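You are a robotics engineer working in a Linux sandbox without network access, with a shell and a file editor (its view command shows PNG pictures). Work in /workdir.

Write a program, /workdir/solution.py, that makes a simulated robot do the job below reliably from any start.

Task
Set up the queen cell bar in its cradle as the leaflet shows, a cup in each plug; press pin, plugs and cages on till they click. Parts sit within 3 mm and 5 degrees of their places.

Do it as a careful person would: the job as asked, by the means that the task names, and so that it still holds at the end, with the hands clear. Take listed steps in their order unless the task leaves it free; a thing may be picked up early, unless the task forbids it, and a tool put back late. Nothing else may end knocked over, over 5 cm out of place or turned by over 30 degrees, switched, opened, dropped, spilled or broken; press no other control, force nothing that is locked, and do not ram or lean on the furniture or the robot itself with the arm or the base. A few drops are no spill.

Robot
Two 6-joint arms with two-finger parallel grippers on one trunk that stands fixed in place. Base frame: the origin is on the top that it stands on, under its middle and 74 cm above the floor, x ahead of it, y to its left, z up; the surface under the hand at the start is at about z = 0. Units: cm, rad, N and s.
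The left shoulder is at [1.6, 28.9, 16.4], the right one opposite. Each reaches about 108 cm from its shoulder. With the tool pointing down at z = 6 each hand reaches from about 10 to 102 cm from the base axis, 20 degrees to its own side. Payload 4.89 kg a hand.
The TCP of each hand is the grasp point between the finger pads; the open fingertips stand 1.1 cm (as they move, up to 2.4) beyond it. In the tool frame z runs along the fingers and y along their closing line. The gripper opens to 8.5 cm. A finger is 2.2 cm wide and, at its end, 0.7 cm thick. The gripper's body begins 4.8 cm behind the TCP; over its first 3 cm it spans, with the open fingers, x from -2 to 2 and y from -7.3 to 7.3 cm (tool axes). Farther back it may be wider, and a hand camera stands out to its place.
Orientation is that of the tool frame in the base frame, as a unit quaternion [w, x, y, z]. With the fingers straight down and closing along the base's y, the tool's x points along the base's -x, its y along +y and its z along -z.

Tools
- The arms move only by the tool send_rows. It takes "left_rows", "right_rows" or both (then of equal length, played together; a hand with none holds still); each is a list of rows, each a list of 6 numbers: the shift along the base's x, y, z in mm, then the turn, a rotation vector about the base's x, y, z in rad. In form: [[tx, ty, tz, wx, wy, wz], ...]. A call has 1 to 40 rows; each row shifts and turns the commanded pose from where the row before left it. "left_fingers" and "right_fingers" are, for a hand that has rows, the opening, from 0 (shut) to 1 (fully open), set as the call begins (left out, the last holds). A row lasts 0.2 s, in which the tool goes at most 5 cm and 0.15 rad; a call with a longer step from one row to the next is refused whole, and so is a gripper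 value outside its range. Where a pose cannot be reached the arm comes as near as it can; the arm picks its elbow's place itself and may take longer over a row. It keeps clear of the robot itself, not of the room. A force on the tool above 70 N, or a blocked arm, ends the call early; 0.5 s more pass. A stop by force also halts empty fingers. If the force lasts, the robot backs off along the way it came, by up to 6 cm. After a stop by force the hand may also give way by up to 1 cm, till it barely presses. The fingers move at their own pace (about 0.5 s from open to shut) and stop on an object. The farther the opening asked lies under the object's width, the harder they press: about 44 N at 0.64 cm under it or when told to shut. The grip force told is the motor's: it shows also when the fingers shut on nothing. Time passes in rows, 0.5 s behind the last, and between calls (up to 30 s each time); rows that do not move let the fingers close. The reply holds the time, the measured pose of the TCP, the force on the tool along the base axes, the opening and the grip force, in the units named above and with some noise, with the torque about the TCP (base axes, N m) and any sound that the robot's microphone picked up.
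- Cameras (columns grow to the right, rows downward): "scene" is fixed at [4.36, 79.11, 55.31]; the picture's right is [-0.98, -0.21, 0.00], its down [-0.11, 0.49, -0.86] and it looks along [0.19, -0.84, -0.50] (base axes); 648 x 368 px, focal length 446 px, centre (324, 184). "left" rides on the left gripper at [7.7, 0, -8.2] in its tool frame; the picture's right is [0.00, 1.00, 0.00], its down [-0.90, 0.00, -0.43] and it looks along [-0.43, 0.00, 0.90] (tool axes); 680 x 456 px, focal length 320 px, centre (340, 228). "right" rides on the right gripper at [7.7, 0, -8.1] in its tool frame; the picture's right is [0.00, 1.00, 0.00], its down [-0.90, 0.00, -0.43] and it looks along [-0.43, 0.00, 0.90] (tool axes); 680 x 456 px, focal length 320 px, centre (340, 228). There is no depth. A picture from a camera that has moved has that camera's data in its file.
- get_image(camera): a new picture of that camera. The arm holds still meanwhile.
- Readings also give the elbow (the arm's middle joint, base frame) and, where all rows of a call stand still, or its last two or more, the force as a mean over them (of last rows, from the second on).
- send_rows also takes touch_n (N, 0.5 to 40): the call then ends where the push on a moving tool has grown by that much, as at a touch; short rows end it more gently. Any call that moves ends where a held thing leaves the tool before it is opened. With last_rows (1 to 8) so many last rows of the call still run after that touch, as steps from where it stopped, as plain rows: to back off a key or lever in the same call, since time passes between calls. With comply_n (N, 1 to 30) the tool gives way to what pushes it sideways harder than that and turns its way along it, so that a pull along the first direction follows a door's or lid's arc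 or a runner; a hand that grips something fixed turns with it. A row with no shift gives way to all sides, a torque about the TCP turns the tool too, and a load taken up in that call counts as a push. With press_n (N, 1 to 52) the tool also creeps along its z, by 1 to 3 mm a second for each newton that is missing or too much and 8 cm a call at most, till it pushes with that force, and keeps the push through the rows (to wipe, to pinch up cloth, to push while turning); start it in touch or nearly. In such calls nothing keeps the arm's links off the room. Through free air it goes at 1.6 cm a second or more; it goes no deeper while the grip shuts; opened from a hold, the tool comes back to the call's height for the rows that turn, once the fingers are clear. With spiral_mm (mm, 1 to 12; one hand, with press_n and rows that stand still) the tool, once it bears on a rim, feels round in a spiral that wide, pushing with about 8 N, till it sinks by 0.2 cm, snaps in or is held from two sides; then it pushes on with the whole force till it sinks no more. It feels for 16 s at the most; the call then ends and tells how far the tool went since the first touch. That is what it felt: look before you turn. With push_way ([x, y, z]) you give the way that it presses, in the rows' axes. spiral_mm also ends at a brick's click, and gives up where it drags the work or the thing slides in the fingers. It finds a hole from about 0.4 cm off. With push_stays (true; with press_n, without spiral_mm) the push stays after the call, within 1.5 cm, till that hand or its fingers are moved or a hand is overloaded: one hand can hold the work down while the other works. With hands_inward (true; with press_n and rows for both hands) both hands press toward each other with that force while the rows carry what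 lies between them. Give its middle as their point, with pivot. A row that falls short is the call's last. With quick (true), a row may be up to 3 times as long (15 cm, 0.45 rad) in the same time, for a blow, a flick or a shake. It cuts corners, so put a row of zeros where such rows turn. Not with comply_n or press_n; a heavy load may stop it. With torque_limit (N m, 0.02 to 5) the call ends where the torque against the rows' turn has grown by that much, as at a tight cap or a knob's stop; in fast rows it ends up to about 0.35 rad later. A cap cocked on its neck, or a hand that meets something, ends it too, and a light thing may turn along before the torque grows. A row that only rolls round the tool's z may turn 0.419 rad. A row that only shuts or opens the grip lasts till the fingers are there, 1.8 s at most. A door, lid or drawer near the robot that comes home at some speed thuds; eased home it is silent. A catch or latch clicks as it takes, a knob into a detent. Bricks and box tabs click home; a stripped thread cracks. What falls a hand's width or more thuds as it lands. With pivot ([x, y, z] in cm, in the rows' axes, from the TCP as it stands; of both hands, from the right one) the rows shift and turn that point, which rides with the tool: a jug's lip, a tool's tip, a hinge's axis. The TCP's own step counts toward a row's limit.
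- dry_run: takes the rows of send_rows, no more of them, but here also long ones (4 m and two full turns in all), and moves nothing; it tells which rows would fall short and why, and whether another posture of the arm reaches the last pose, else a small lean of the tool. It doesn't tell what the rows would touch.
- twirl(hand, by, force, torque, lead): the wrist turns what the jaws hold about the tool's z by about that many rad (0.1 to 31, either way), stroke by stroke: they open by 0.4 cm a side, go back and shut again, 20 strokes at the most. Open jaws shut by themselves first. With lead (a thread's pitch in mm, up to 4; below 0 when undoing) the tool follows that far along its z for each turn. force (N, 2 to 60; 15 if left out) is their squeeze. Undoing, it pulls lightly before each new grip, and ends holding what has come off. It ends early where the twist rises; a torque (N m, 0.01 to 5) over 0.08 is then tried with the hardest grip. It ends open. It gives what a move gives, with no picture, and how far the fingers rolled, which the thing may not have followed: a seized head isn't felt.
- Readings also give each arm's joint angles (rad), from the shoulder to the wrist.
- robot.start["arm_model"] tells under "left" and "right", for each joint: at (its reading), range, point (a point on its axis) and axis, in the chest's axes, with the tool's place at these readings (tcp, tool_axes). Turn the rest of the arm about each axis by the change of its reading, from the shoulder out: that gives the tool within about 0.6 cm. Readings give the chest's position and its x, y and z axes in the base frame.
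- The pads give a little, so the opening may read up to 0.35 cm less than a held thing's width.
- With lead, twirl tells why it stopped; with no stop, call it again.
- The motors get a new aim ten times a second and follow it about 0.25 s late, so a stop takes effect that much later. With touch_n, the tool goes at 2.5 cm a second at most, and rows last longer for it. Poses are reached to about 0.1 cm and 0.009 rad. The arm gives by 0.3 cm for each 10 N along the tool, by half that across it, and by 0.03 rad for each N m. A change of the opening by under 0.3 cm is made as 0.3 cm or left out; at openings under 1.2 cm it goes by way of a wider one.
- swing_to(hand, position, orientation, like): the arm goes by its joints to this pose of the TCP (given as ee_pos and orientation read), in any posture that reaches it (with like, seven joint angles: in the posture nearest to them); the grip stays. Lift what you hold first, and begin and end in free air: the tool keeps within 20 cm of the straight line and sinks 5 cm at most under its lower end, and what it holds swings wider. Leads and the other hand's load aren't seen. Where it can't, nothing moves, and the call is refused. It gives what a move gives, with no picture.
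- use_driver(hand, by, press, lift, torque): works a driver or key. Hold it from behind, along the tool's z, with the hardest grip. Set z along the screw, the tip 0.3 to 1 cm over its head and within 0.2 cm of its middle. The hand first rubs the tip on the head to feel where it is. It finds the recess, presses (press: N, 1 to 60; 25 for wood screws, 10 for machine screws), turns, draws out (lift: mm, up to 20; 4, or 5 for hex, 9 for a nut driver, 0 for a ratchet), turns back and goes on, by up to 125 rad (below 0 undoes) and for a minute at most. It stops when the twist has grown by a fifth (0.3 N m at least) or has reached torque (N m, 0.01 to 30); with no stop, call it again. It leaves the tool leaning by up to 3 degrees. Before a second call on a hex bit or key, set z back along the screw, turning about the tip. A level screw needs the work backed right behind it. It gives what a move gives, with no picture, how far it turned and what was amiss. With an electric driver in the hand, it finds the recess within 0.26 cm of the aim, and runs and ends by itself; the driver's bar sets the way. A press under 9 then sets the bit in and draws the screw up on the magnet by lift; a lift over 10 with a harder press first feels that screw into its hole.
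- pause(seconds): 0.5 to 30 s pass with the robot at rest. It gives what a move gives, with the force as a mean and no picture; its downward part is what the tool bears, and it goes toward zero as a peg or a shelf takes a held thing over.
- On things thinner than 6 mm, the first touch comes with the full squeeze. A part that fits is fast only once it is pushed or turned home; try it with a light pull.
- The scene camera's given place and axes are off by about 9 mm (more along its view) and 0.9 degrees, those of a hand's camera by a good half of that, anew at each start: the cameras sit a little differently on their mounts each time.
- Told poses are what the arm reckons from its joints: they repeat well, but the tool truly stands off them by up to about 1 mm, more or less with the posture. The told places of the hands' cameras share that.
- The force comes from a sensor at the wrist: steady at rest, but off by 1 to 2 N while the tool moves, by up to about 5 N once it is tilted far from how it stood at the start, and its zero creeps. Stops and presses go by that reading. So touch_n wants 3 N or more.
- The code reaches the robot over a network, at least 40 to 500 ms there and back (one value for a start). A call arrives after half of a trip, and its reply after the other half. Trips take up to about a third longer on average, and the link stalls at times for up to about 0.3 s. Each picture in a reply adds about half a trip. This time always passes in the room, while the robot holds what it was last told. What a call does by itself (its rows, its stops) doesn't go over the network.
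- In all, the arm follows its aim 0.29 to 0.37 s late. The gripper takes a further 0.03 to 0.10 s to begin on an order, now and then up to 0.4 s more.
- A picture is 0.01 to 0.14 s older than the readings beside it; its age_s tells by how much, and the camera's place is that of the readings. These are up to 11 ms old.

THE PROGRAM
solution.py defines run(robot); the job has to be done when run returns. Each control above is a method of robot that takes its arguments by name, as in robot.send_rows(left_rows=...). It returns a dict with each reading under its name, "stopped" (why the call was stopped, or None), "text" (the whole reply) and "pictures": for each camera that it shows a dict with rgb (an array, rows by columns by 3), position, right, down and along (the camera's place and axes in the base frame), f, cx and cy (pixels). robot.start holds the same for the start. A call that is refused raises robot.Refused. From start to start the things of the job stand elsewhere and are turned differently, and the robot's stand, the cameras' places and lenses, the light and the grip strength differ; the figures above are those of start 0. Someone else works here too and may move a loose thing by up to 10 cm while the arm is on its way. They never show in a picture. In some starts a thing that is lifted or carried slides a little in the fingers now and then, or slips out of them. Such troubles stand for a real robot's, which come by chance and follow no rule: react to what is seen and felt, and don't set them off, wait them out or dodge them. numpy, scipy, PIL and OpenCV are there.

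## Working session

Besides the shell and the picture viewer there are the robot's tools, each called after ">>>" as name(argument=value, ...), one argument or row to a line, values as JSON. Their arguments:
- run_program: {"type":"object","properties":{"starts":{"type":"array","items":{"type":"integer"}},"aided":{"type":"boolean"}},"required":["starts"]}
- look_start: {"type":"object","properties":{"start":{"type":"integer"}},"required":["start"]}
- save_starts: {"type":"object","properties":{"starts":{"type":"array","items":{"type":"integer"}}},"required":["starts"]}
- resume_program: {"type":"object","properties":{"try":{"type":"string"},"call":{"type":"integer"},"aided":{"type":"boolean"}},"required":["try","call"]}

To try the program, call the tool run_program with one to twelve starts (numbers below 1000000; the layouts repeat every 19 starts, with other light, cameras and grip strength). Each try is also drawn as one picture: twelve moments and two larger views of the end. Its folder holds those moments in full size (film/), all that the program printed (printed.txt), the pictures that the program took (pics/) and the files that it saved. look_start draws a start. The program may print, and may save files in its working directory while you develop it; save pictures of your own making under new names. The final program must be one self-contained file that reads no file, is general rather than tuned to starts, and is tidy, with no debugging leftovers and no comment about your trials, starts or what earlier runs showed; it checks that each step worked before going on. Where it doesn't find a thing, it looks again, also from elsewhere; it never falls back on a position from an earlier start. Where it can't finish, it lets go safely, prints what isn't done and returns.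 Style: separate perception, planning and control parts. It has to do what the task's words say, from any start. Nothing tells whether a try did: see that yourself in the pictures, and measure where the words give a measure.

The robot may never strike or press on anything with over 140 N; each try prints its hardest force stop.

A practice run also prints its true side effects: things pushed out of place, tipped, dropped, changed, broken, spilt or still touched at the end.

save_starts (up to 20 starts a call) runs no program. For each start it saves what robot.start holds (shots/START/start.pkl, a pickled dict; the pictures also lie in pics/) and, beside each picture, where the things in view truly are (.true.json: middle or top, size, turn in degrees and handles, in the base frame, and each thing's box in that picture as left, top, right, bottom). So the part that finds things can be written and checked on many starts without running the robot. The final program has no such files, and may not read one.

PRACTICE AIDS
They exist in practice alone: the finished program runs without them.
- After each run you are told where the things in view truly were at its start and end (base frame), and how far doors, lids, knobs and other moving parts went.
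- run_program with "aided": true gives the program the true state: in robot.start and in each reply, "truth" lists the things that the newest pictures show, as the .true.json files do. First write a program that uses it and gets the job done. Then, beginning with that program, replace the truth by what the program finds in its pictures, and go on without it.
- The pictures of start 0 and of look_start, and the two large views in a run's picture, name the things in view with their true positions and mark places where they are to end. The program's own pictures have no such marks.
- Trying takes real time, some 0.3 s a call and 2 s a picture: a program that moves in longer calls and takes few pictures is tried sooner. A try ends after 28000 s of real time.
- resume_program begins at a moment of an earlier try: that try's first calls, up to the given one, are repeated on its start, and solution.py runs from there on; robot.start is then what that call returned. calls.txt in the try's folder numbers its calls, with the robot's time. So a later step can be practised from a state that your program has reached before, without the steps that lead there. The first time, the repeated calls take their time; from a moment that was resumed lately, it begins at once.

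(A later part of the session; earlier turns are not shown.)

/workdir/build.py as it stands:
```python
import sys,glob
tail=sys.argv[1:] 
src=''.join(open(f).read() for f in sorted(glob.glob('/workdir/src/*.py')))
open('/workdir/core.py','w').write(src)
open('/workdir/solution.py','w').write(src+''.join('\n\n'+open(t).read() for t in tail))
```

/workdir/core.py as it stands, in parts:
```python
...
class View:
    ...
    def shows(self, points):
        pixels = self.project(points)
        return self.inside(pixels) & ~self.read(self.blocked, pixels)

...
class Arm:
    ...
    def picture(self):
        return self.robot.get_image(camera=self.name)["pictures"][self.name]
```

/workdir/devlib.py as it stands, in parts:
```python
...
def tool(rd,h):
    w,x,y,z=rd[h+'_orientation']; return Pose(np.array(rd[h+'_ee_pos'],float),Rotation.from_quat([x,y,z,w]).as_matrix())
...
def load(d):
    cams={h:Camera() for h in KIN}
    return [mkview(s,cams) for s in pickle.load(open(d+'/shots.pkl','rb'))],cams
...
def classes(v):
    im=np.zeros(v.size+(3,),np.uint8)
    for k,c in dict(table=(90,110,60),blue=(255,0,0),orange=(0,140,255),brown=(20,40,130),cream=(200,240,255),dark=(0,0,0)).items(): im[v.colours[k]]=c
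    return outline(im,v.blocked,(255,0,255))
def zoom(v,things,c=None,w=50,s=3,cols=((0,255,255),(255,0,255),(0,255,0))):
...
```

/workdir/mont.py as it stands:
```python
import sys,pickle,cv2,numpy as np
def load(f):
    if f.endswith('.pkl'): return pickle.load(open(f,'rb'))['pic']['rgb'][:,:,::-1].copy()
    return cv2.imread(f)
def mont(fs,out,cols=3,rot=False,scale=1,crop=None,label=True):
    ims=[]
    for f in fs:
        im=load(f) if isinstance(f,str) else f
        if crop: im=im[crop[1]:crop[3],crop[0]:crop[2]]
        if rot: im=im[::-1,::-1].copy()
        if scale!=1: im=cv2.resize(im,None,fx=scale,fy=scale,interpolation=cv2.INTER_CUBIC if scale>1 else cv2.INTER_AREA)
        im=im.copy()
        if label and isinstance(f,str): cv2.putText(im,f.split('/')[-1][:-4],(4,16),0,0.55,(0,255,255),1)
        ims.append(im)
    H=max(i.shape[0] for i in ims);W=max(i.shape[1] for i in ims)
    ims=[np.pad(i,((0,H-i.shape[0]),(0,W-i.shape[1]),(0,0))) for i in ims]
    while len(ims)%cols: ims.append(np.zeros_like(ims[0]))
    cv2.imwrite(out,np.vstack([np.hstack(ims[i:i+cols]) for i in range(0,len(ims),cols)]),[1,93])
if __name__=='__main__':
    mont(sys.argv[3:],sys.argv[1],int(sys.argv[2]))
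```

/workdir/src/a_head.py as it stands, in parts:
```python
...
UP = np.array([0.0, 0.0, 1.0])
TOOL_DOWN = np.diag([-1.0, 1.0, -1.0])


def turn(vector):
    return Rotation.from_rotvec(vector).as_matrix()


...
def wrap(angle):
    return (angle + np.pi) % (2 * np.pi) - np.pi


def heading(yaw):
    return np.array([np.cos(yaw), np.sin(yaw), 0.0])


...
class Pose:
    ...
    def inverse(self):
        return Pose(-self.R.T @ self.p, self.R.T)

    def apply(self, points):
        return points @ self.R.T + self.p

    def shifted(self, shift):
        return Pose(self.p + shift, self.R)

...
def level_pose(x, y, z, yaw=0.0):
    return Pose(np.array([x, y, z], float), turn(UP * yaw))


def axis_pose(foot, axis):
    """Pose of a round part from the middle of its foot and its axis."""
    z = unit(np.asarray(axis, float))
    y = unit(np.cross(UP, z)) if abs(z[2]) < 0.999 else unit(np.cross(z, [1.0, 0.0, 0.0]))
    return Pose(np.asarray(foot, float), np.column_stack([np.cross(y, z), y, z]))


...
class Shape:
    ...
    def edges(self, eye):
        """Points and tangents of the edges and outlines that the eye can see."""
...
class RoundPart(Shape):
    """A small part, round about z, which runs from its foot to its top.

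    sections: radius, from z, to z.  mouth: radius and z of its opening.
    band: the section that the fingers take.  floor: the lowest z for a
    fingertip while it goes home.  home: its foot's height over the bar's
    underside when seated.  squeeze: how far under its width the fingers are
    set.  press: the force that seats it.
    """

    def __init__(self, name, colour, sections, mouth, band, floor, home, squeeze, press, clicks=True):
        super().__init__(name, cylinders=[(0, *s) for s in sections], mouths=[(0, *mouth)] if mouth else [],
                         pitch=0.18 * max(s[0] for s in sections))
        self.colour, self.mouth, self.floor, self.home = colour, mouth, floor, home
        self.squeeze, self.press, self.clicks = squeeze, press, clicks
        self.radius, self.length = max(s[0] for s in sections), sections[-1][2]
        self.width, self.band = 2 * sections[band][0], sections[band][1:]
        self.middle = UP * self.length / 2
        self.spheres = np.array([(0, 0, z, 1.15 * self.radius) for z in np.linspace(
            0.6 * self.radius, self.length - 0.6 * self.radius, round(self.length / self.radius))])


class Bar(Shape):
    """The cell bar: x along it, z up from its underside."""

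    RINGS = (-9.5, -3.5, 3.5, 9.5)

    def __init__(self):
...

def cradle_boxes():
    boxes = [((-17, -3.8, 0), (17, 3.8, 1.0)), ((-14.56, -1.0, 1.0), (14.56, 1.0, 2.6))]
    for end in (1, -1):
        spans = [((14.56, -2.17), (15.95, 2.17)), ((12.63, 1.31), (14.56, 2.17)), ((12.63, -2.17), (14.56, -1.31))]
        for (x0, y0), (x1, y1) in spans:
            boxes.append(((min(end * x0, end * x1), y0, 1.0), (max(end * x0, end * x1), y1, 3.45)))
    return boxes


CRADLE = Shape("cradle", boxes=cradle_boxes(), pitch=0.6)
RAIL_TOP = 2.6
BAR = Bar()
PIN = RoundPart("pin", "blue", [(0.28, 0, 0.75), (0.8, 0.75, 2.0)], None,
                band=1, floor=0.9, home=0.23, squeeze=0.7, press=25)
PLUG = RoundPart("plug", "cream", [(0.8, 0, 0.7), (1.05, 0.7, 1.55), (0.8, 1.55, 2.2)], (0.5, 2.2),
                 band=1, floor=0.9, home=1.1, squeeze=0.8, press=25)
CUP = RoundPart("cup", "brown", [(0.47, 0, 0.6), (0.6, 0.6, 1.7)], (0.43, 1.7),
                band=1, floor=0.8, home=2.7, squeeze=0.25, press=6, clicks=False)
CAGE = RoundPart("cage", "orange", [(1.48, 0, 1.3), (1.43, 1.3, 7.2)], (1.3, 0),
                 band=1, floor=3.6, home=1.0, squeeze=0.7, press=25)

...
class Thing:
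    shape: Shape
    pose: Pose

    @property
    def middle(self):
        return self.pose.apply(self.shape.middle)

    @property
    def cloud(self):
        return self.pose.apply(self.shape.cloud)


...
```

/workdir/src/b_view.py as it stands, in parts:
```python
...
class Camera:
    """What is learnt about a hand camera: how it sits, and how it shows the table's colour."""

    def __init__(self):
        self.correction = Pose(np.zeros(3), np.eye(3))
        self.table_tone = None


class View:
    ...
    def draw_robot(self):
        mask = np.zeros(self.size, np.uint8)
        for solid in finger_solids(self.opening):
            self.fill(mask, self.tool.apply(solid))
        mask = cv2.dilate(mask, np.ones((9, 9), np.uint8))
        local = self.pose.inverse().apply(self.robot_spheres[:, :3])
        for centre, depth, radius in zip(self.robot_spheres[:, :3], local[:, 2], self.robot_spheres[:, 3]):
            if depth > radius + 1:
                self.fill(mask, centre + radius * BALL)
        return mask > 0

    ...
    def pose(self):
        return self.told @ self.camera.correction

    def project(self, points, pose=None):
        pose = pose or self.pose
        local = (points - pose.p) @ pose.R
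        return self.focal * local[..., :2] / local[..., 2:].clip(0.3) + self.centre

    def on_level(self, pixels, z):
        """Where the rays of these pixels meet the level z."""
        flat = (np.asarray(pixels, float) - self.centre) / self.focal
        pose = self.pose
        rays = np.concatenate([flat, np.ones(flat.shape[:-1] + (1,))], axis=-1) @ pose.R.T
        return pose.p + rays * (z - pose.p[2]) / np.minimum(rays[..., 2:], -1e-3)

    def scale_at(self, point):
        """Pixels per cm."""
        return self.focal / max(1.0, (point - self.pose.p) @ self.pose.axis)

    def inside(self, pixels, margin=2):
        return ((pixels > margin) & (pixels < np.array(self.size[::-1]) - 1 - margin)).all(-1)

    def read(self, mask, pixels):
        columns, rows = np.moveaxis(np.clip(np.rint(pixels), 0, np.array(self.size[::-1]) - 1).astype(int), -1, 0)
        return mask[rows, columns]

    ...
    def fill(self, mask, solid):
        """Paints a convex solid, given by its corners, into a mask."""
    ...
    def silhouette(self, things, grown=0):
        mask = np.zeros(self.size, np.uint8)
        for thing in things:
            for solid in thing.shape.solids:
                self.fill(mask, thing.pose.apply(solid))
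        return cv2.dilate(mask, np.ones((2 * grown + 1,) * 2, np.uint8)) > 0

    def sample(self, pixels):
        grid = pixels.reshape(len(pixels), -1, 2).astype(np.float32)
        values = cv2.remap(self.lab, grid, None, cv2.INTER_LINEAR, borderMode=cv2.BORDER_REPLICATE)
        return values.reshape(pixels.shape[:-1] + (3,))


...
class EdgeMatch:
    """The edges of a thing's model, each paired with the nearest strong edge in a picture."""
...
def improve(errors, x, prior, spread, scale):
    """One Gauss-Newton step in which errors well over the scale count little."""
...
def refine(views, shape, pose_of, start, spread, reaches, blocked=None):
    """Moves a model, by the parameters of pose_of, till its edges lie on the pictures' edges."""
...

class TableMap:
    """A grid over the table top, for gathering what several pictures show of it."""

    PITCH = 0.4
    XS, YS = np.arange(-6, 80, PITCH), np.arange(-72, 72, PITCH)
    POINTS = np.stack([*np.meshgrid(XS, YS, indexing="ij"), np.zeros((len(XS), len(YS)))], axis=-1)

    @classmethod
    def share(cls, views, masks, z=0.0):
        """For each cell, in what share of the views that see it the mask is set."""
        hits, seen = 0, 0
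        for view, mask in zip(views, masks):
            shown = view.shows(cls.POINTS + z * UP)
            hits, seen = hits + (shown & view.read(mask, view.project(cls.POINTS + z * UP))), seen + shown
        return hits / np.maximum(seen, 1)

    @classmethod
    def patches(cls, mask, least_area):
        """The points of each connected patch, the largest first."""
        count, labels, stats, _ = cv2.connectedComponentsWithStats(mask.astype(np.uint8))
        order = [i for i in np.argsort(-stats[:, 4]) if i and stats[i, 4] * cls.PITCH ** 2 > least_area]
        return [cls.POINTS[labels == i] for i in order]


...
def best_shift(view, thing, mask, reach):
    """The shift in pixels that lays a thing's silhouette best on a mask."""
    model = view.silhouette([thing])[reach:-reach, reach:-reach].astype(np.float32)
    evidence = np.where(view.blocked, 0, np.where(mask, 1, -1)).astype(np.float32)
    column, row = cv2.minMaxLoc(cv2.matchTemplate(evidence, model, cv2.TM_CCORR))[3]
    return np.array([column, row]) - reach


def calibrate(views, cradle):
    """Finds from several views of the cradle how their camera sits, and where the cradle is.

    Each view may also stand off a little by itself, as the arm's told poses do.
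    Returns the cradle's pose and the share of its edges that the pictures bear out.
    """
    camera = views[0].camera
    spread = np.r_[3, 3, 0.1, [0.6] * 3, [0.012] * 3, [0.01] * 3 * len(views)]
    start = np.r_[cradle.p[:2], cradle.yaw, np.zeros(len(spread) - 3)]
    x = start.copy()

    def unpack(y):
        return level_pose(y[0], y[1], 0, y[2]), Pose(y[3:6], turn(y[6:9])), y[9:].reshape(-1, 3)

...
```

```bash
cd /workdir; python - <<'E'
s=open('src/a_head.py').read()
a=s.index('def cradle_boxes'); b=s.index('CRADLE = Shape')
s=s[:a]+'''class Leaflet:
    """The standing leaflet: x along its lower edge, y toward its reader."""

    def __init__(self):
        profile = np.array([(9.65, 0), (-3.9, 26.5), (-9.65, 0)])
        self.solids = [np.array([(x, y, z) for x in (-21, 21) for y, z in profile])]
        shares = np.linspace(0, 1, 40)[:, None]
        slopes = np.vstack([foot + shares * (profile[1] - foot) for foot in profile[::2]])
        ends = np.vstack([np.linspace(a, b, 20) for a, b in zip(slopes[:40], slopes[40:])])
        self.cloud = np.array([(x, *point) for x in np.linspace(-21, 21, 56) for point in slopes]
                              + [(x, *point) for x in (-21, 21) for point in ends])


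def cradle_boxes():
    boxes = [((-16.96, -3.78, 0.25), (16.96, 3.78, 1.0)), ((-14.54, -0.99, 1.0), (14.54, 0.99, 2.6))]
    for end in (1, -1):
        spans = [((14.54, -2.16), (15.95, 2.16)), ((12.62, 1.3), (14.54, 2.16)), ((12.62, -2.16), (14.54, -1.3))]
        for (x0, y0), (x1, y1) in spans:
            boxes.append(((min(end * x0, end * x1), y0, 1.0), (max(end * x0, end * x1), y1, 3.43)))
    return boxes


LEAFLET = Leaflet()
'''+s[b:]
s=s.replace('''squeeze, press, clicks=True):''','''squeeze, press, clicks, stances):''')
s=s.replace("self.squeeze, self.press, self.clicks = squeeze, press, clicks\n","self.squeeze, self.press, self.clicks, self.stances = squeeze, press, clicks, stances\n")
s=s.replace("set.  press: the force that seats it.","set.  press: the force that seats it.  stances: how it can rest on the\n    table, the usual way first.")
s=s.replace("home=0.23, squeeze=0.7, press=25)","home=0.23, squeeze=0.7, press=25, clicks=True, stances=(LYING, INVERTED))")
s=s.replace("home=1.1, squeeze=0.8, press=25)","home=1.1, squeeze=0.8, press=25, clicks=True,\n                 stances=(UPRIGHT, LYING, INVERTED))")
s=s.replace("press=6, clicks=False)","press=6, clicks=False,\n                stances=(UPRIGHT, LYING, INVERTED))")
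s=s.replace("home=1.0, squeeze=0.7, press=25)","home=1.0, squeeze=0.7, press=25, clicks=True,\n                 stances=(LYING, UPRIGHT, INVERTED))")
s=s.replace("TOOL_DOWN = np.diag([-1.0, 1.0, -1.0])\n","TOOL_DOWN = np.diag([-1.0, 1.0, -1.0])\nUPRIGHT, LYING, INVERTED = 1, 0, -1\n")
s=s.replace('''self.length - 0.6 * self.radius, round(self.length / self.radius))])
''','''self.length - 0.6 * self.radius, round(self.length / self.radius))])

    def resting(self, stance, x, y, yaw=0.0, level=0.0):
        """Its pose on a level surface, given its middle and, if it lies, the way to its top."""
        axis = heading(yaw) if stance == LYING else stance * UP
        height = self.radius if stance == LYING else self.length / 2
        return axis_pose(np.array([x, y, level + height]) - axis * self.length / 2, axis)
''')
s=s.replace('''    shape: Shape
    pose: Pose
''','''    shape: Shape
    pose: Pose
    detail: float = 0.0  # pixels per cm in the picture that the pose is from

    @property
    def stance(self):
        return round(self.pose.axis[2])
''')
open('src/a_head.py','w').write(s)

s=open('src/b_view.py').read()
s=s.replace('''        self.correction = Pose(np.zeros(3), np.eye(3))
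''','''        self.correction = Pose(np.zeros(3), np.eye(3))
        self.lift = np.zeros(3)
''')
s=s.replace("how it sits, and how it shows the table's colour.","how it sits, how high its arm truly stands, its colours.")
s=s.replace("return self.told @ self.camera.correction\n","return (self.told @ self.camera.correction).shifted(self.camera.lift)\n")
s=s.replace("self.fill(mask, self.tool.apply(solid))","self.fill(mask, self.tool.apply(solid) + self.camera.lift)")
a=s.index('class TableMap'); 
s=s[:a]
open('src/b_view.py','w').write(s)
E
cat > src/c_find.py <<'E'
def disc(size):
    return cv2.getStructuringElement(cv2.MORPH_ELLIPSE, (int(size) // 2 * 2 + 1,) * 2)


def opened(mask, size):
    return cv2.morphologyEx(mask.astype(np.uint8), cv2.MORPH_OPEN, disc(size)) > 0


def grown(mask, size):
    return cv2.dilate(mask.astype(np.uint8), disc(size)) > 0


class TableMap:
    """A grid over the table top, for gathering what several pictures show of it."""

    PITCH = 0.4
    POINTS = np.stack(np.meshgrid(np.arange(-14, 90, PITCH), np.arange(-76, 76, PITCH), [0.0], indexing="ij"), -1)[:, :, 0]

    @classmethod
    def share(cls, views, masks, z=0.0):
        """For each cell, in what share of the views that see it the mask is set."""
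        hits, seen = 0, 0
        for view, mask in zip(views, masks):
            pixels = view.project(cls.POINTS + z * UP)
            shown = view.inside(pixels) & ~view.read(view.blocked, pixels)
            hits, seen = hits + (shown & view.read(mask, pixels)), seen + shown
        return hits / np.maximum(seen, 1)

    @classmethod
    def oblongs(cls, evidence, length, width, yaws, allowed=True):
        """Yields the merit and pose of oblongs that are full of evidence with none round them, best first."""
        steps = cls.PITCH * np.arange(-(half := int(np.hypot(length, width) / 2 / cls.PITCH) + 6), half + 1)
        merits = []
        for yaw in yaws:
            along = np.abs(steps[:, None] * np.cos(yaw) + steps * np.sin(yaw)) - length / 2
            across = np.abs(steps * np.cos(yaw) - steps[:, None] * np.sin(yaw)) - width / 2
            out = np.maximum(along, across)
            inner, border = (out < 0) & (out > -2), (out > 0) & (out < 1.6)
            kernel = inner / inner.sum() - border / border.sum()
            merits.append(cv2.filter2D(evidence.astype(np.float32), -1, kernel, borderType=cv2.BORDER_REPLICATE))
        merit, turned = np.where(allowed, np.max(merits, axis=0), -1), np.argmax(merits, axis=0)
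        while True:
            cell = np.unravel_index(merit.argmax(), merit.shape)
            yield merit[cell], level_pose(*cls.POINTS[cell], yaws[turned[cell]])
            merit[np.linalg.norm(cls.POINTS - cls.POINTS[cell], axis=2) < 3] = -1


def find_cradle(views):
    brown = TableMap.share(views, [view.colours["brown"] for view in views], 1.2)
    merit, pose = next(TableMap.oblongs(brown, 34.5, 8, np.radians(np.arange(0, 180, 2))))
    return pose if merit > 0.5 else None


def best_shift(view, thing, mask, reach):
    """The shift in pixels that lays a thing's silhouette best on a mask."""
    model = view.silhouette([thing])[reach:-reach, reach:-reach].astype(np.float32)
    evidence = np.where(view.blocked, 0, np.where(mask, 1, -1)).astype(np.float32)
    column, row = cv2.minMaxLoc(cv2.matchTemplate(evidence, model, cv2.TM_CCORR))[3]
    return np.array([column, row]) - reach


def calibrate(views, cradle):
    """Finds from several views of the cradle how their camera sits, and where the cradle is.

    Each view may also stand off a little by itself, as the arm's told poses do.
    Returns the cradle's pose and the share of its edges that the pictures bear out.
    """
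    camera = views[0].camera
    spread = np.r_[3, 3, 0.1, 0.02, [0.6] * 3, [0.012] * 3, [0.01] * 3 * len(views)]
    x = prior = np.r_[cradle.p[:2], cradle.yaw, np.zeros(len(spread) - 3)]

    def unpack(y):
        return level_pose(y[0], y[1], 0, y[2]), y[3] * UP, Pose(y[4:7], turn(y[7:10])), y[10:].reshape(-1, 3)

    def errors(y):
        pose, lift, correction, offsets = unpack(y)
        return np.concatenate([match.errors(pose, (match.view.told @ correction).shifted(lift + offset))
                               for match, offset in zip(matches, offsets)])

    pose, camera.lift, camera.correction, offsets = unpack(x)
    for reach, scale, by_colour in [(7, 30, True), (6, 3, True), (5, 1.5, True), (4, 1, False)] + [(2.5, 0.5, False)] * 3:
        matches = []
        for view, offset in zip(views, offsets):
            thing = Thing(CRADLE, pose.shifted(-offset))
            shift = best_shift(view, thing, view.colours["brown"], 50) if by_colour else 0.0
            matches.append(EdgeMatch(view, thing, reach, view.blocked, shift))
        x = improve(errors, x, prior, spread, scale)
        pose, camera.lift, camera.correction, offsets = unpack(x)
    return pose, np.concatenate([match.support for match in matches]).mean()


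def find_leaflet(free):
    x, y, _ = np.moveaxis(TableMap.POINTS, 2, 0)
    merit, pose = next(TableMap.oblongs(~free, 42, 19.3, np.radians(np.arange(66, 115, 1.5)),
                                        (x > 45) & (x < 75) & (np.abs(y) < 42)))
    return Thing(LEAFLET, pose) if merit > 0.3 else None


def fit_bar(views, pose, level, reaches=(5, 4, 3, 2, 2), blocked=None):
    """The bar lying level near this pose, and how well the pictures bear it out."""
    def pose_of(x):
        return level_pose(x[0], x[1], level, x[2])

    x, matches = refine(views, BAR, pose_of, [*pose.p[:2], pose.yaw], [1, 1, 0.1], reaches, blocked)
    support = np.concatenate([match.support for match in matches])
    on_rings = np.concatenate([match.points[:, 2] > 1.5 for match in matches])
    quality = min(support[on_rings].mean(), support.mean()) if on_rings.sum() > 20 else 0.0
    return Thing(BAR, pose_of(x), views[0].scale_at(pose.p)), quality


def find_bar(views):
    wood = TableMap.share(views, [view.colours["cream"] | view.colours["brown"] for view in views], 0.9)
    places = TableMap.oblongs(wood, 29.2, 2.7, np.radians(np.arange(0, 180, 1.5)))
    fits = [fit_bar(views, pose, 0.0) for merit, pose in itertools.islice(places, 8) if merit > 0.4]
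    bar, quality = max(fits, key=lambda fit: fit[1], default=(None, 0))
    return bar if quality > 0.35 else None


DIRECTIONS = np.array([heading(a)[:2] for a in np.arange(24) * np.pi / 12])


def patches(view, ignored):
    """Yields each patch of a part's colour as that part's shape and the patch's pixels."""
    colours = view.colours
    thick = {name: opened(colours[name], 3) for name in ("cream", "orange", "blue")}
    orange_or_brown = colours["orange"] | colours["brown"]
    masks = {PIN: colours["blue"], PLUG: thick["cream"], CAGE: ~colours["table"] & ~thick["cream"] & grown(orange_or_brown, 3),
             CUP: ~colours["table"] & ~thick["cream"] & ~thick["blue"] | colours["brown"]}
    masks[CAGE] |= cv2.morphologyEx(orange_or_brown.astype(np.uint8), cv2.MORPH_CLOSE, disc(7)) > 0
    for shape, mask in masks.items():
        count, labels, stats, centres = cv2.connectedComponentsWithStats((mask & ~ignored).astype(np.uint8))
        for i in range(1, count):
            left, top, width, height, area = stats[i]
            place = view.on_level(centres[i], shape.radius)
            scale = view.scale_at(place)
            if scale < 4.5 or not 0.45 * np.pi * shape.radius ** 2 < area / scale ** 2 < 6 * shape.radius * shape.length:
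                continue
            window = np.s_[max(top - 4, 0):top + height + 4, max(left - 4, 0):left + width + 4]
            patch = labels[window] == i
            ring = grown(patch, 7) & ~grown(patch, 3)
            least_share = {CAGE: 0.08, CUP: 0.15}.get(shape, 0.5)
            if colours[shape.colour][window][patch].mean() > least_share and colours["table"][window][ring].mean() > 0.5:
                rows, columns = np.nonzero(labels == i)
                yield shape, np.column_stack([columns, rows])


def outline_guesses(view, shape, pixels):
    """The resting poses whose outlines are most like the patch's, as (misfit in cm, stance, x, y, yaw)."""
    reach = (pixels @ DIRECTIONS.T).max(0)
    centre = 2 * (reach @ DIRECTIONS) / len(DIRECTIONS)
    hull = np.vstack(shape.solids)
    guesses = {}
    for stance in shape.stances:
        height = shape.resting(stance, 0, 0).apply(shape.middle)[2]
        first = view.on_level(centre, height)
        scale = view.scale_at(first)
        for yaw in np.arange(36) * np.pi / 18 if stance == LYING else [0.0]:
            gaps = reach - (view.project(shape.resting(stance, *first[:2], yaw).apply(hull)) @ DIRECTIONS.T).max(0)
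            shift = 2 * (gaps @ DIRECTIONS) / len(DIRECTIONS)
            gaps = gaps - DIRECTIONS @ shift
            misfit = np.sqrt(np.mean((gaps - np.clip(gaps.mean(), -1, 1)) ** 2)) / scale
            guesses.setdefault(stance, []).append((misfit, stance, *view.on_level(centre + shift, height)[:2], yaw))
    best = [min(options) for options in guesses.values()]
    lying = min(guesses[LYING])
    return best + [min(guess for guess in guesses[LYING] if abs(wrap(guess[4] - lying[4])) > 2.6)]


def lattice_contrast(view, thing):
    """Above zero if a cage's plain band lies at the end where this pose has it."""
    eye = thing.pose.inverse().apply(view.pose.p)
    around = np.arctan2(eye[1], eye[0]) + np.linspace(-0.75, 0.75, 21)
    ring = 1.45 * np.array([heading(a) for a in around])
    roughness = []
    for heights in (np.linspace(0.55, 1.05, 5), CAGE.length - np.linspace(0.55, 1.05, 5)):
        values = view.sample(view.project(thing.pose.apply(ring + heights[:, None, None] * UP)))
        roughness.append(np.linalg.norm(values[:, 4:] + values[:, :-4] - 2 * values[:, 2:-2], axis=2).mean())
    return np.log((roughness[1] + 0.5) / (roughness[0] + 0.5))


def fit_resting(view, shape, stance, x, y, yaw, blocked, reaches=(3, 2, 2)):
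    """A round part resting near this place, and the match of its edges."""
    def pose_of(v):
        return shape.resting(stance, *v)

    v, (match,) = refine([view], shape, pose_of, [x, y, yaw], [0.5, 0.5, 0.3], reaches, [blocked])
    return Thing(shape, pose_of(v), view.scale_at(pose_of(v).p)), match


def find_parts(view, ignored):
    """The round parts that lie free on the table in one picture."""
    found = []
    for shape, pixels in patches(view, ignored):
        guesses = outline_guesses(view, shape, pixels)
        scale = view.scale_at(np.r_[guesses[0][2:4], shape.radius])
        allowed = 0.05 * shape.radius + 0.02 * shape.length + 0.5 / scale
        fits = []
        for misfit, stance, x, y, yaw in guesses:
            if misfit < allowed:
                thing, match = fit_resting(view, shape, stance, x, y, yaw, ignored)
                merit = (match.support - 0.4).sum() / len(shape.rims[0][0]) / 4 - misfit / allowed
                merit += (stance == shape.stances[0]) * (0.1 + 4 / scale)
                if shape is CAGE and stance == LYING:
                    merit += lattice_contrast(view, thing)
                if len(match.points) > 0.7 * match.expected and match.support.mean() > 0.3:
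                    thing.info = (misfit / allowed, match.support.mean(), merit)
                    fits.append((merit, thing))
        if fits:
            found.append(max(fits, key=lambda fit: fit[0])[1])
            found[-1].all = [(f[1].stance, round(f[0], 2)) for f in fits]
    return found
E
cat >> devlib.py <<'E'
NAMES={'cell bar':BAR,'cell cup':CUP,'cup plug':PLUG,'queen cage':CAGE,'year pin':PIN}
def setup(d):
    V,cams=load(d); S=[v for v in V if v.tag=='survey']; c=find_cradle(S); ps=[]
    for h in cams: ps.append(calibrate([v for v in V if v.tag=='cal' and v.hand==h],c)[0])
    c=level_pose(*(ps[0].p+ps[1].p)/2,(ps[0].yaw+ps[1].yaw)/2)
    return V,S,cams,c
E
python build.py; cat > t1.py <<'E'
from devlib import *
ims=[]; E={}
for st in (1,3,4,7,10):
    V,S,cams,c=setup(f'runs/013_start{st}')
    free=TableMap.share(S,[v.colours['table'] for v in S])>0
    t=time.time(); lf=find_leaflet(free); bar=find_bar(S); T={}
    for v in S:
        for x in v.truth: T[(x['name'],*x['centre'])]=x
    print(st,c.p,np.degrees(c.yaw).round(2),[k.lift[2].round(3) for k in cams.values()],'leaf',lf.pose.p,np.degrees(lf.pose.yaw),'bar',bar and (bar.pose.p,np.degrees(bar.pose.yaw).round(1)),[(x['centre'],x['yaw']) for x in T.values() if x['name'] in('cell bar','leaflet')],round(time.time()-t,1))
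    cnt={k:0 for k in T if k[0] in NAMES and k[0]!='cell bar'}; t=time.time()
    for i,v in enumerate(V):
        ign=v.blocked|v.silhouette([Thing(CRADLE,c),lf],2)
        for p in find_parts(v,ign):
            m=[x for x in v.truth if NAMES.get(x['name']) is p.shape and np.linalg.norm(x['centre']-p.middle)<1]
            bad=not m
            if m:
                x=m[0]; k=(x['name'],*x['centre'])
                if v.tag=='survey': cnt[k]+=1
                ya=np.degrees(wrap(np.arctan2(p.pose.axis[1],p.pose.axis[0])-np.radians(x['yaw'])+(np.pi if p.shape is PIN else 0))) if p.stance==0 else 0
                bad=p.stance!=p.shape.stances[0] or abs(ya)>30
                if not bad: E.setdefault((p.shape.name,v.tag),[]).append(np.r_[(p.middle-x['centre'])[:2],ya,p.info[:2]])
            if bad: print('  BAD',i,p.shape.name,p.middle,bool(m),p.all,round(p.detail)); ims.append(zoom(v,[p],w=40,s=3))
    print('  seen',sorted(cnt.values()),[k for k in cnt if cnt[k]<2],round((time.time()-t)/len(V),2))
for k in sorted(E): e=np.array(E[k]); print(k,len(e),'sd',e[:,:3].std(0),'max',abs(e[:,:3]).max(0),'misfit',e[:,3].mean().round(2),e[:,3].max().round(2),'sup',e[:,4].mean().round(2),e[:,4].min().round(2))
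mont(ims[:40],'v/m.jpg',8)
E
python t1.py
```

```text
1 [ 37.508 -19.927   0.   ] 90.0 [np.float64(0.03), np.float64(0.033)] leaf [ 66.4 -15.2   0. ] 94.5 bar (array([ 13.127, -18.953,   0.   ]), np.float64(17.3)) [([12.4, -19.2, 0.9], -163.0), ([66.0, -15.2, 13.3], -86.0)] 1.3
  BAD 19 cup [23.309 -0.614  0.6  ] True [(0, np.float64(-0.7)), (0, np.float64(-0.94))] 21
  seen [1, 2, 2, 3, 3, 3, 3, 4, 4, 5, 5, 5, 7] [('queen cage', 48.9, -57.2, 1.5)] 0.11
3 [32.504 -4.959  0.   ] 90.0 [np.float64(0.051), np.float64(0.004)] leaf [58.4 -8.8  0. ] 92.99999999999999 bar (array([ 43.451, -24.357,   0.   ]), np.float64(90.4)) [([43.5, -24.4, 0.9], -90.0), ([58.5, -8.9, 13.3], -87.0)] 1.2
  seen [0, 1, 1, 2, 2, 3, 3, 3, 3, 3, 3, 4, 8] [('queen cage', 33.0, -30.6, 1.5), ('queen cage', 10.4, -10.6, 1.5), ('queen cage', 35.3, -48.1, 1.5)] 0.09
4 [ 37.521 -10.026   0.   ] 89.98 [np.float64(0.034), np.float64(0.021)] leaf [ 64.  -19.6   0. ] 84.0 bar (array([ 22.662, -12.097,   0.   ]), np.float64(62.3)) [([22.6, -12.1, 0.9], 62.0), ([63.9, -19.5, 13.3], -96.0)] 1.2
  BAD 20 pin [ 24.834 -32.085   0.8  ] True [(0, np.float64(-0.37))] 12
  seen [0, 0, 2, 3, 3, 3, 3, 3, 3, 3, 3, 4, 4] [('queen cage', 31.1, -44.3, 1.5), ('cup plug', 38.0, 25.7, 1.1)] 0.08
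7 [ 37.435 -10.007   0.   ] 89.96 [np.float64(0.034), np.float64(0.001)] leaf [ 68.4 -12.4   0. ] 89.99999999999999 bar (array([22.122, 19.639,  0.   ]), np.float64(79.5)) [([22.2, 19.7, 0.9], -100.0), ([68.1, -12.6, 13.3], -89.0)] 1.1
  BAD 9 cage [ 43.311 -15.126   1.48 ] True [(0, np.float64(-1.82)), (0, np.float64(2.89))] 17
  BAD 10 cage [ 43.286 -15.127   1.48 ] True [(0, np.float64(2.57)), (0, np.float64(-1.81))] 17
  BAD 11 cage [ 43.272 -15.195   1.48 ] True [(0, np.float64(2.65)), (0, np.float64(-1.88))] 12
  BAD 12 cage [ 43.272 -15.123   1.48 ] True [(0, np.float64(2.11)), (0, np.float64(-1.21))] 15
  BAD 13 cage [ 43.285 -15.089   1.48 ] True [(0, np.float64(-1.9)), (0, np.float64(1.85))] 21
  BAD 14 cage [ 43.291 -15.063   1.48 ] True [(0, np.float64(-1.15)), (0, np.float64(1.53))] 20
  BAD 15 cage [ 43.308 -15.209   1.48 ] True [(0, np.float64(-1.86)), (0, np.float64(2.46))] 14
  BAD 16 cage [ 43.324 -15.092   1.48 ] True [(0, np.float64(1.31))] 17
  BAD 17 cup [46.347  4.404  0.6  ] True [(0, np.float64(-0.66)), (0, np.float64(-0.73))] 14
  BAD 20 cage [ 43.299 -15.17    1.48 ] True [(0, np.float64(-2.05)), (0, np.float64(3.39))] 13
  seen [3, 3, 3, 3, 4, 4, 4, 4, 4, 5, 6, 6, 7] [] 0.12
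10 [32.526 -5.003  0.   ] 89.9 [np.float64(0.042), np.float64(0.053)] leaf [ 60.4 -10.8   0. ] 87.0 bar (array([ 11.054, -20.629,   0.   ]), np.float64(132.1)) [([11.0, -20.7, 0.9], 132.0), ([60.2, -10.9, 13.3], -93.0)] 1.2
  BAD 0 plug [39.726 44.098  1.05 ] False [(0, np.float64(-0.83)), (0, np.float64(-0.83))] 8
  BAD 2 pin [ 26.377 -14.531   0.8  ] True [(0, np.float64(0.84)), (-1, np.float64(-0.24)), (0, np.float64(-0.13))] 8
  BAD 2 cage [ 31.283 -24.841   1.48 ] True [(0, np.float64(2.26)), (0, np.float64(-1.34))] 8
  BAD 4 pin [ 26.367 -14.492   0.8  ] True [(0, np.float64(1.02)), (-1, np.float64(-0.43)), (0, np.float64(0.17))] 8
  BAD 6 pin [ 26.351 -14.504   0.8  ] True [(0, np.float64(0.9)), (-1, np.float64(-0.35)), (0, np.float64(0.05))] 8
  BAD 6 cage [ 31.248 -24.769   1.48 ] True [(0, np.float64(2.51)), (0, np.float64(-1.06))] 8
  BAD 8 pin [ 26.375 -14.483   0.8  ] True [(0, np.float64(0.34)), (-1, np.float64(-0.65))] 14
  BAD 8 cage [ 31.248 -24.793   1.48 ] True [(0, np.float64(2.26)), (0, np.float64(-2.34))] 15
  BAD 10 pin [ 26.364 -14.514   0.8  ] True [(0, np.float64(0.23)), (-1, np.float64(-0.78))] 18
  BAD 10 cage [ 31.187 -24.778   1.48 ] True [(0, np.float64(2.73)), (0, np.float64(-2.4))] 14
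  BAD 11 pin [ 26.341 -14.514   0.8  ] True [(0, np.float64(0.45)), (0, np.float64(0.58))] 11
  BAD 12 pin [ 26.322 -14.581   0.8  ] True [(0, np.float64(0.03)), (-1, np.float64(-0.91))] 15
  BAD 13 pin [ 26.348 -14.498   0.8  ] True [(0, np.float64(0.08))] 20
  BAD 15 pin [ 26.393 -14.47    0.8  ] True [(0, np.float64(0.29)), (-1, np.float64(-0.4))] 14
  BAD 15 cage [ 31.272 -24.755   1.48 ] True [(0, np.float64(2.21)), (0, np.float64(-2.27))] 14
  BAD 16 pin [ 26.371 -14.511   0.8  ] True [(0, np.float64(0.02))] 24
  BAD 16 cage [ 31.305 -24.792   1.48 ] True [(0, np.float64(-3.7)), (0, np.float64(2.49))] 20
  BAD 18 pin [ 26.386 -14.525   0.8  ] True [(0, np.float64(0.32))] 17
  BAD 21 pin [ 26.396 -14.395   0.8  ] True [(0, np.float64(0.54)), (-1, np.float64(-0.64)), (0, np.float64(0.2))] 14
  seen [2, 2, 2, 3, 3, 3, 3, 3, 3, 4, 4, 4, 4] [] 0.11
('cage', 'cal') 47 sd [0.057 0.077 1.254] max [0.19  0.385 7.632] misfit 0.49 0.9 sup 0.76 0.64
('cage', 'survey') 51 sd [0.086 0.058 0.872] max [0.234 0.146 3.201] misfit 0.43 0.71 sup 0.82 0.7
('cup', 'cal') 61 sd [0.068 0.128 0.   ] max [0.195 0.663 0.   ] misfit 0.33 0.93 sup 0.75 0.49
('cup', 'survey') 72 sd [0.088 0.073 0.   ] max [0.19  0.255 0.   ] misfit 0.39 0.65 sup 0.73 0.52
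('pin', 'cal') 16 sd [0.074 0.053 1.71 ] max [0.195 0.129 5.818] misfit 0.55 0.81 sup 0.66 0.43
('pin', 'survey') 13 sd [0.053 0.066 1.423] max [0.142 0.228 3.04 ] misfit 0.37 0.73 sup 0.78 0.58
('plug', 'cal') 72 sd [0.062 0.05  0.   ] max [0.154 0.166 0.   ] misfit 0.37 0.81 sup 0.81 0.7
('plug', 'survey') 72 sd [0.078 0.058 0.   ] max [0.237 0.128 0.   ] misfit 0.31 0.67 sup 0.79 0.63
```

```bash
cd /workdir; cp v/m.jpg v/a.jpg; cat > t2.py <<'E'
from devlib import *
ims=[cv2.resize(cv2.imread('v/a.jpg'),None,fx=1,fy=1)[:,:]]
out=[]
for st,pts in ((3,[(33,-30.6,1.5),(10.4,-10.6,1.5),(35.3,-48.1,1.5)]),(4,[(31.1,-44.3,1.5),(38,25.7,1.1)])):
    V,S,cams,c=setup(f'runs/013_start{st}')
    for p in pts:
        vs=sorted([v for v in S if v.shows(np.array(p))],key=lambda v:np.linalg.norm(v.project(np.array(p))-v.centre))[:2]
        for v in vs:
            out.append(zoom(v,[],v.project(np.array(p)),w=40)); r=v.rgb; v.rgb=classes(v)[:,:,::-1]; out.append(zoom(v,[],v.project(np.array(p)),w=40)); v.rgb=r
mont(out,'v/b.jpg',8)
cv2.imwrite('v/m.jpg',np.vstack([ims[0],cv2.imread('v/b.jpg')]))
E
python t2.py
```

```text
(no output)
```

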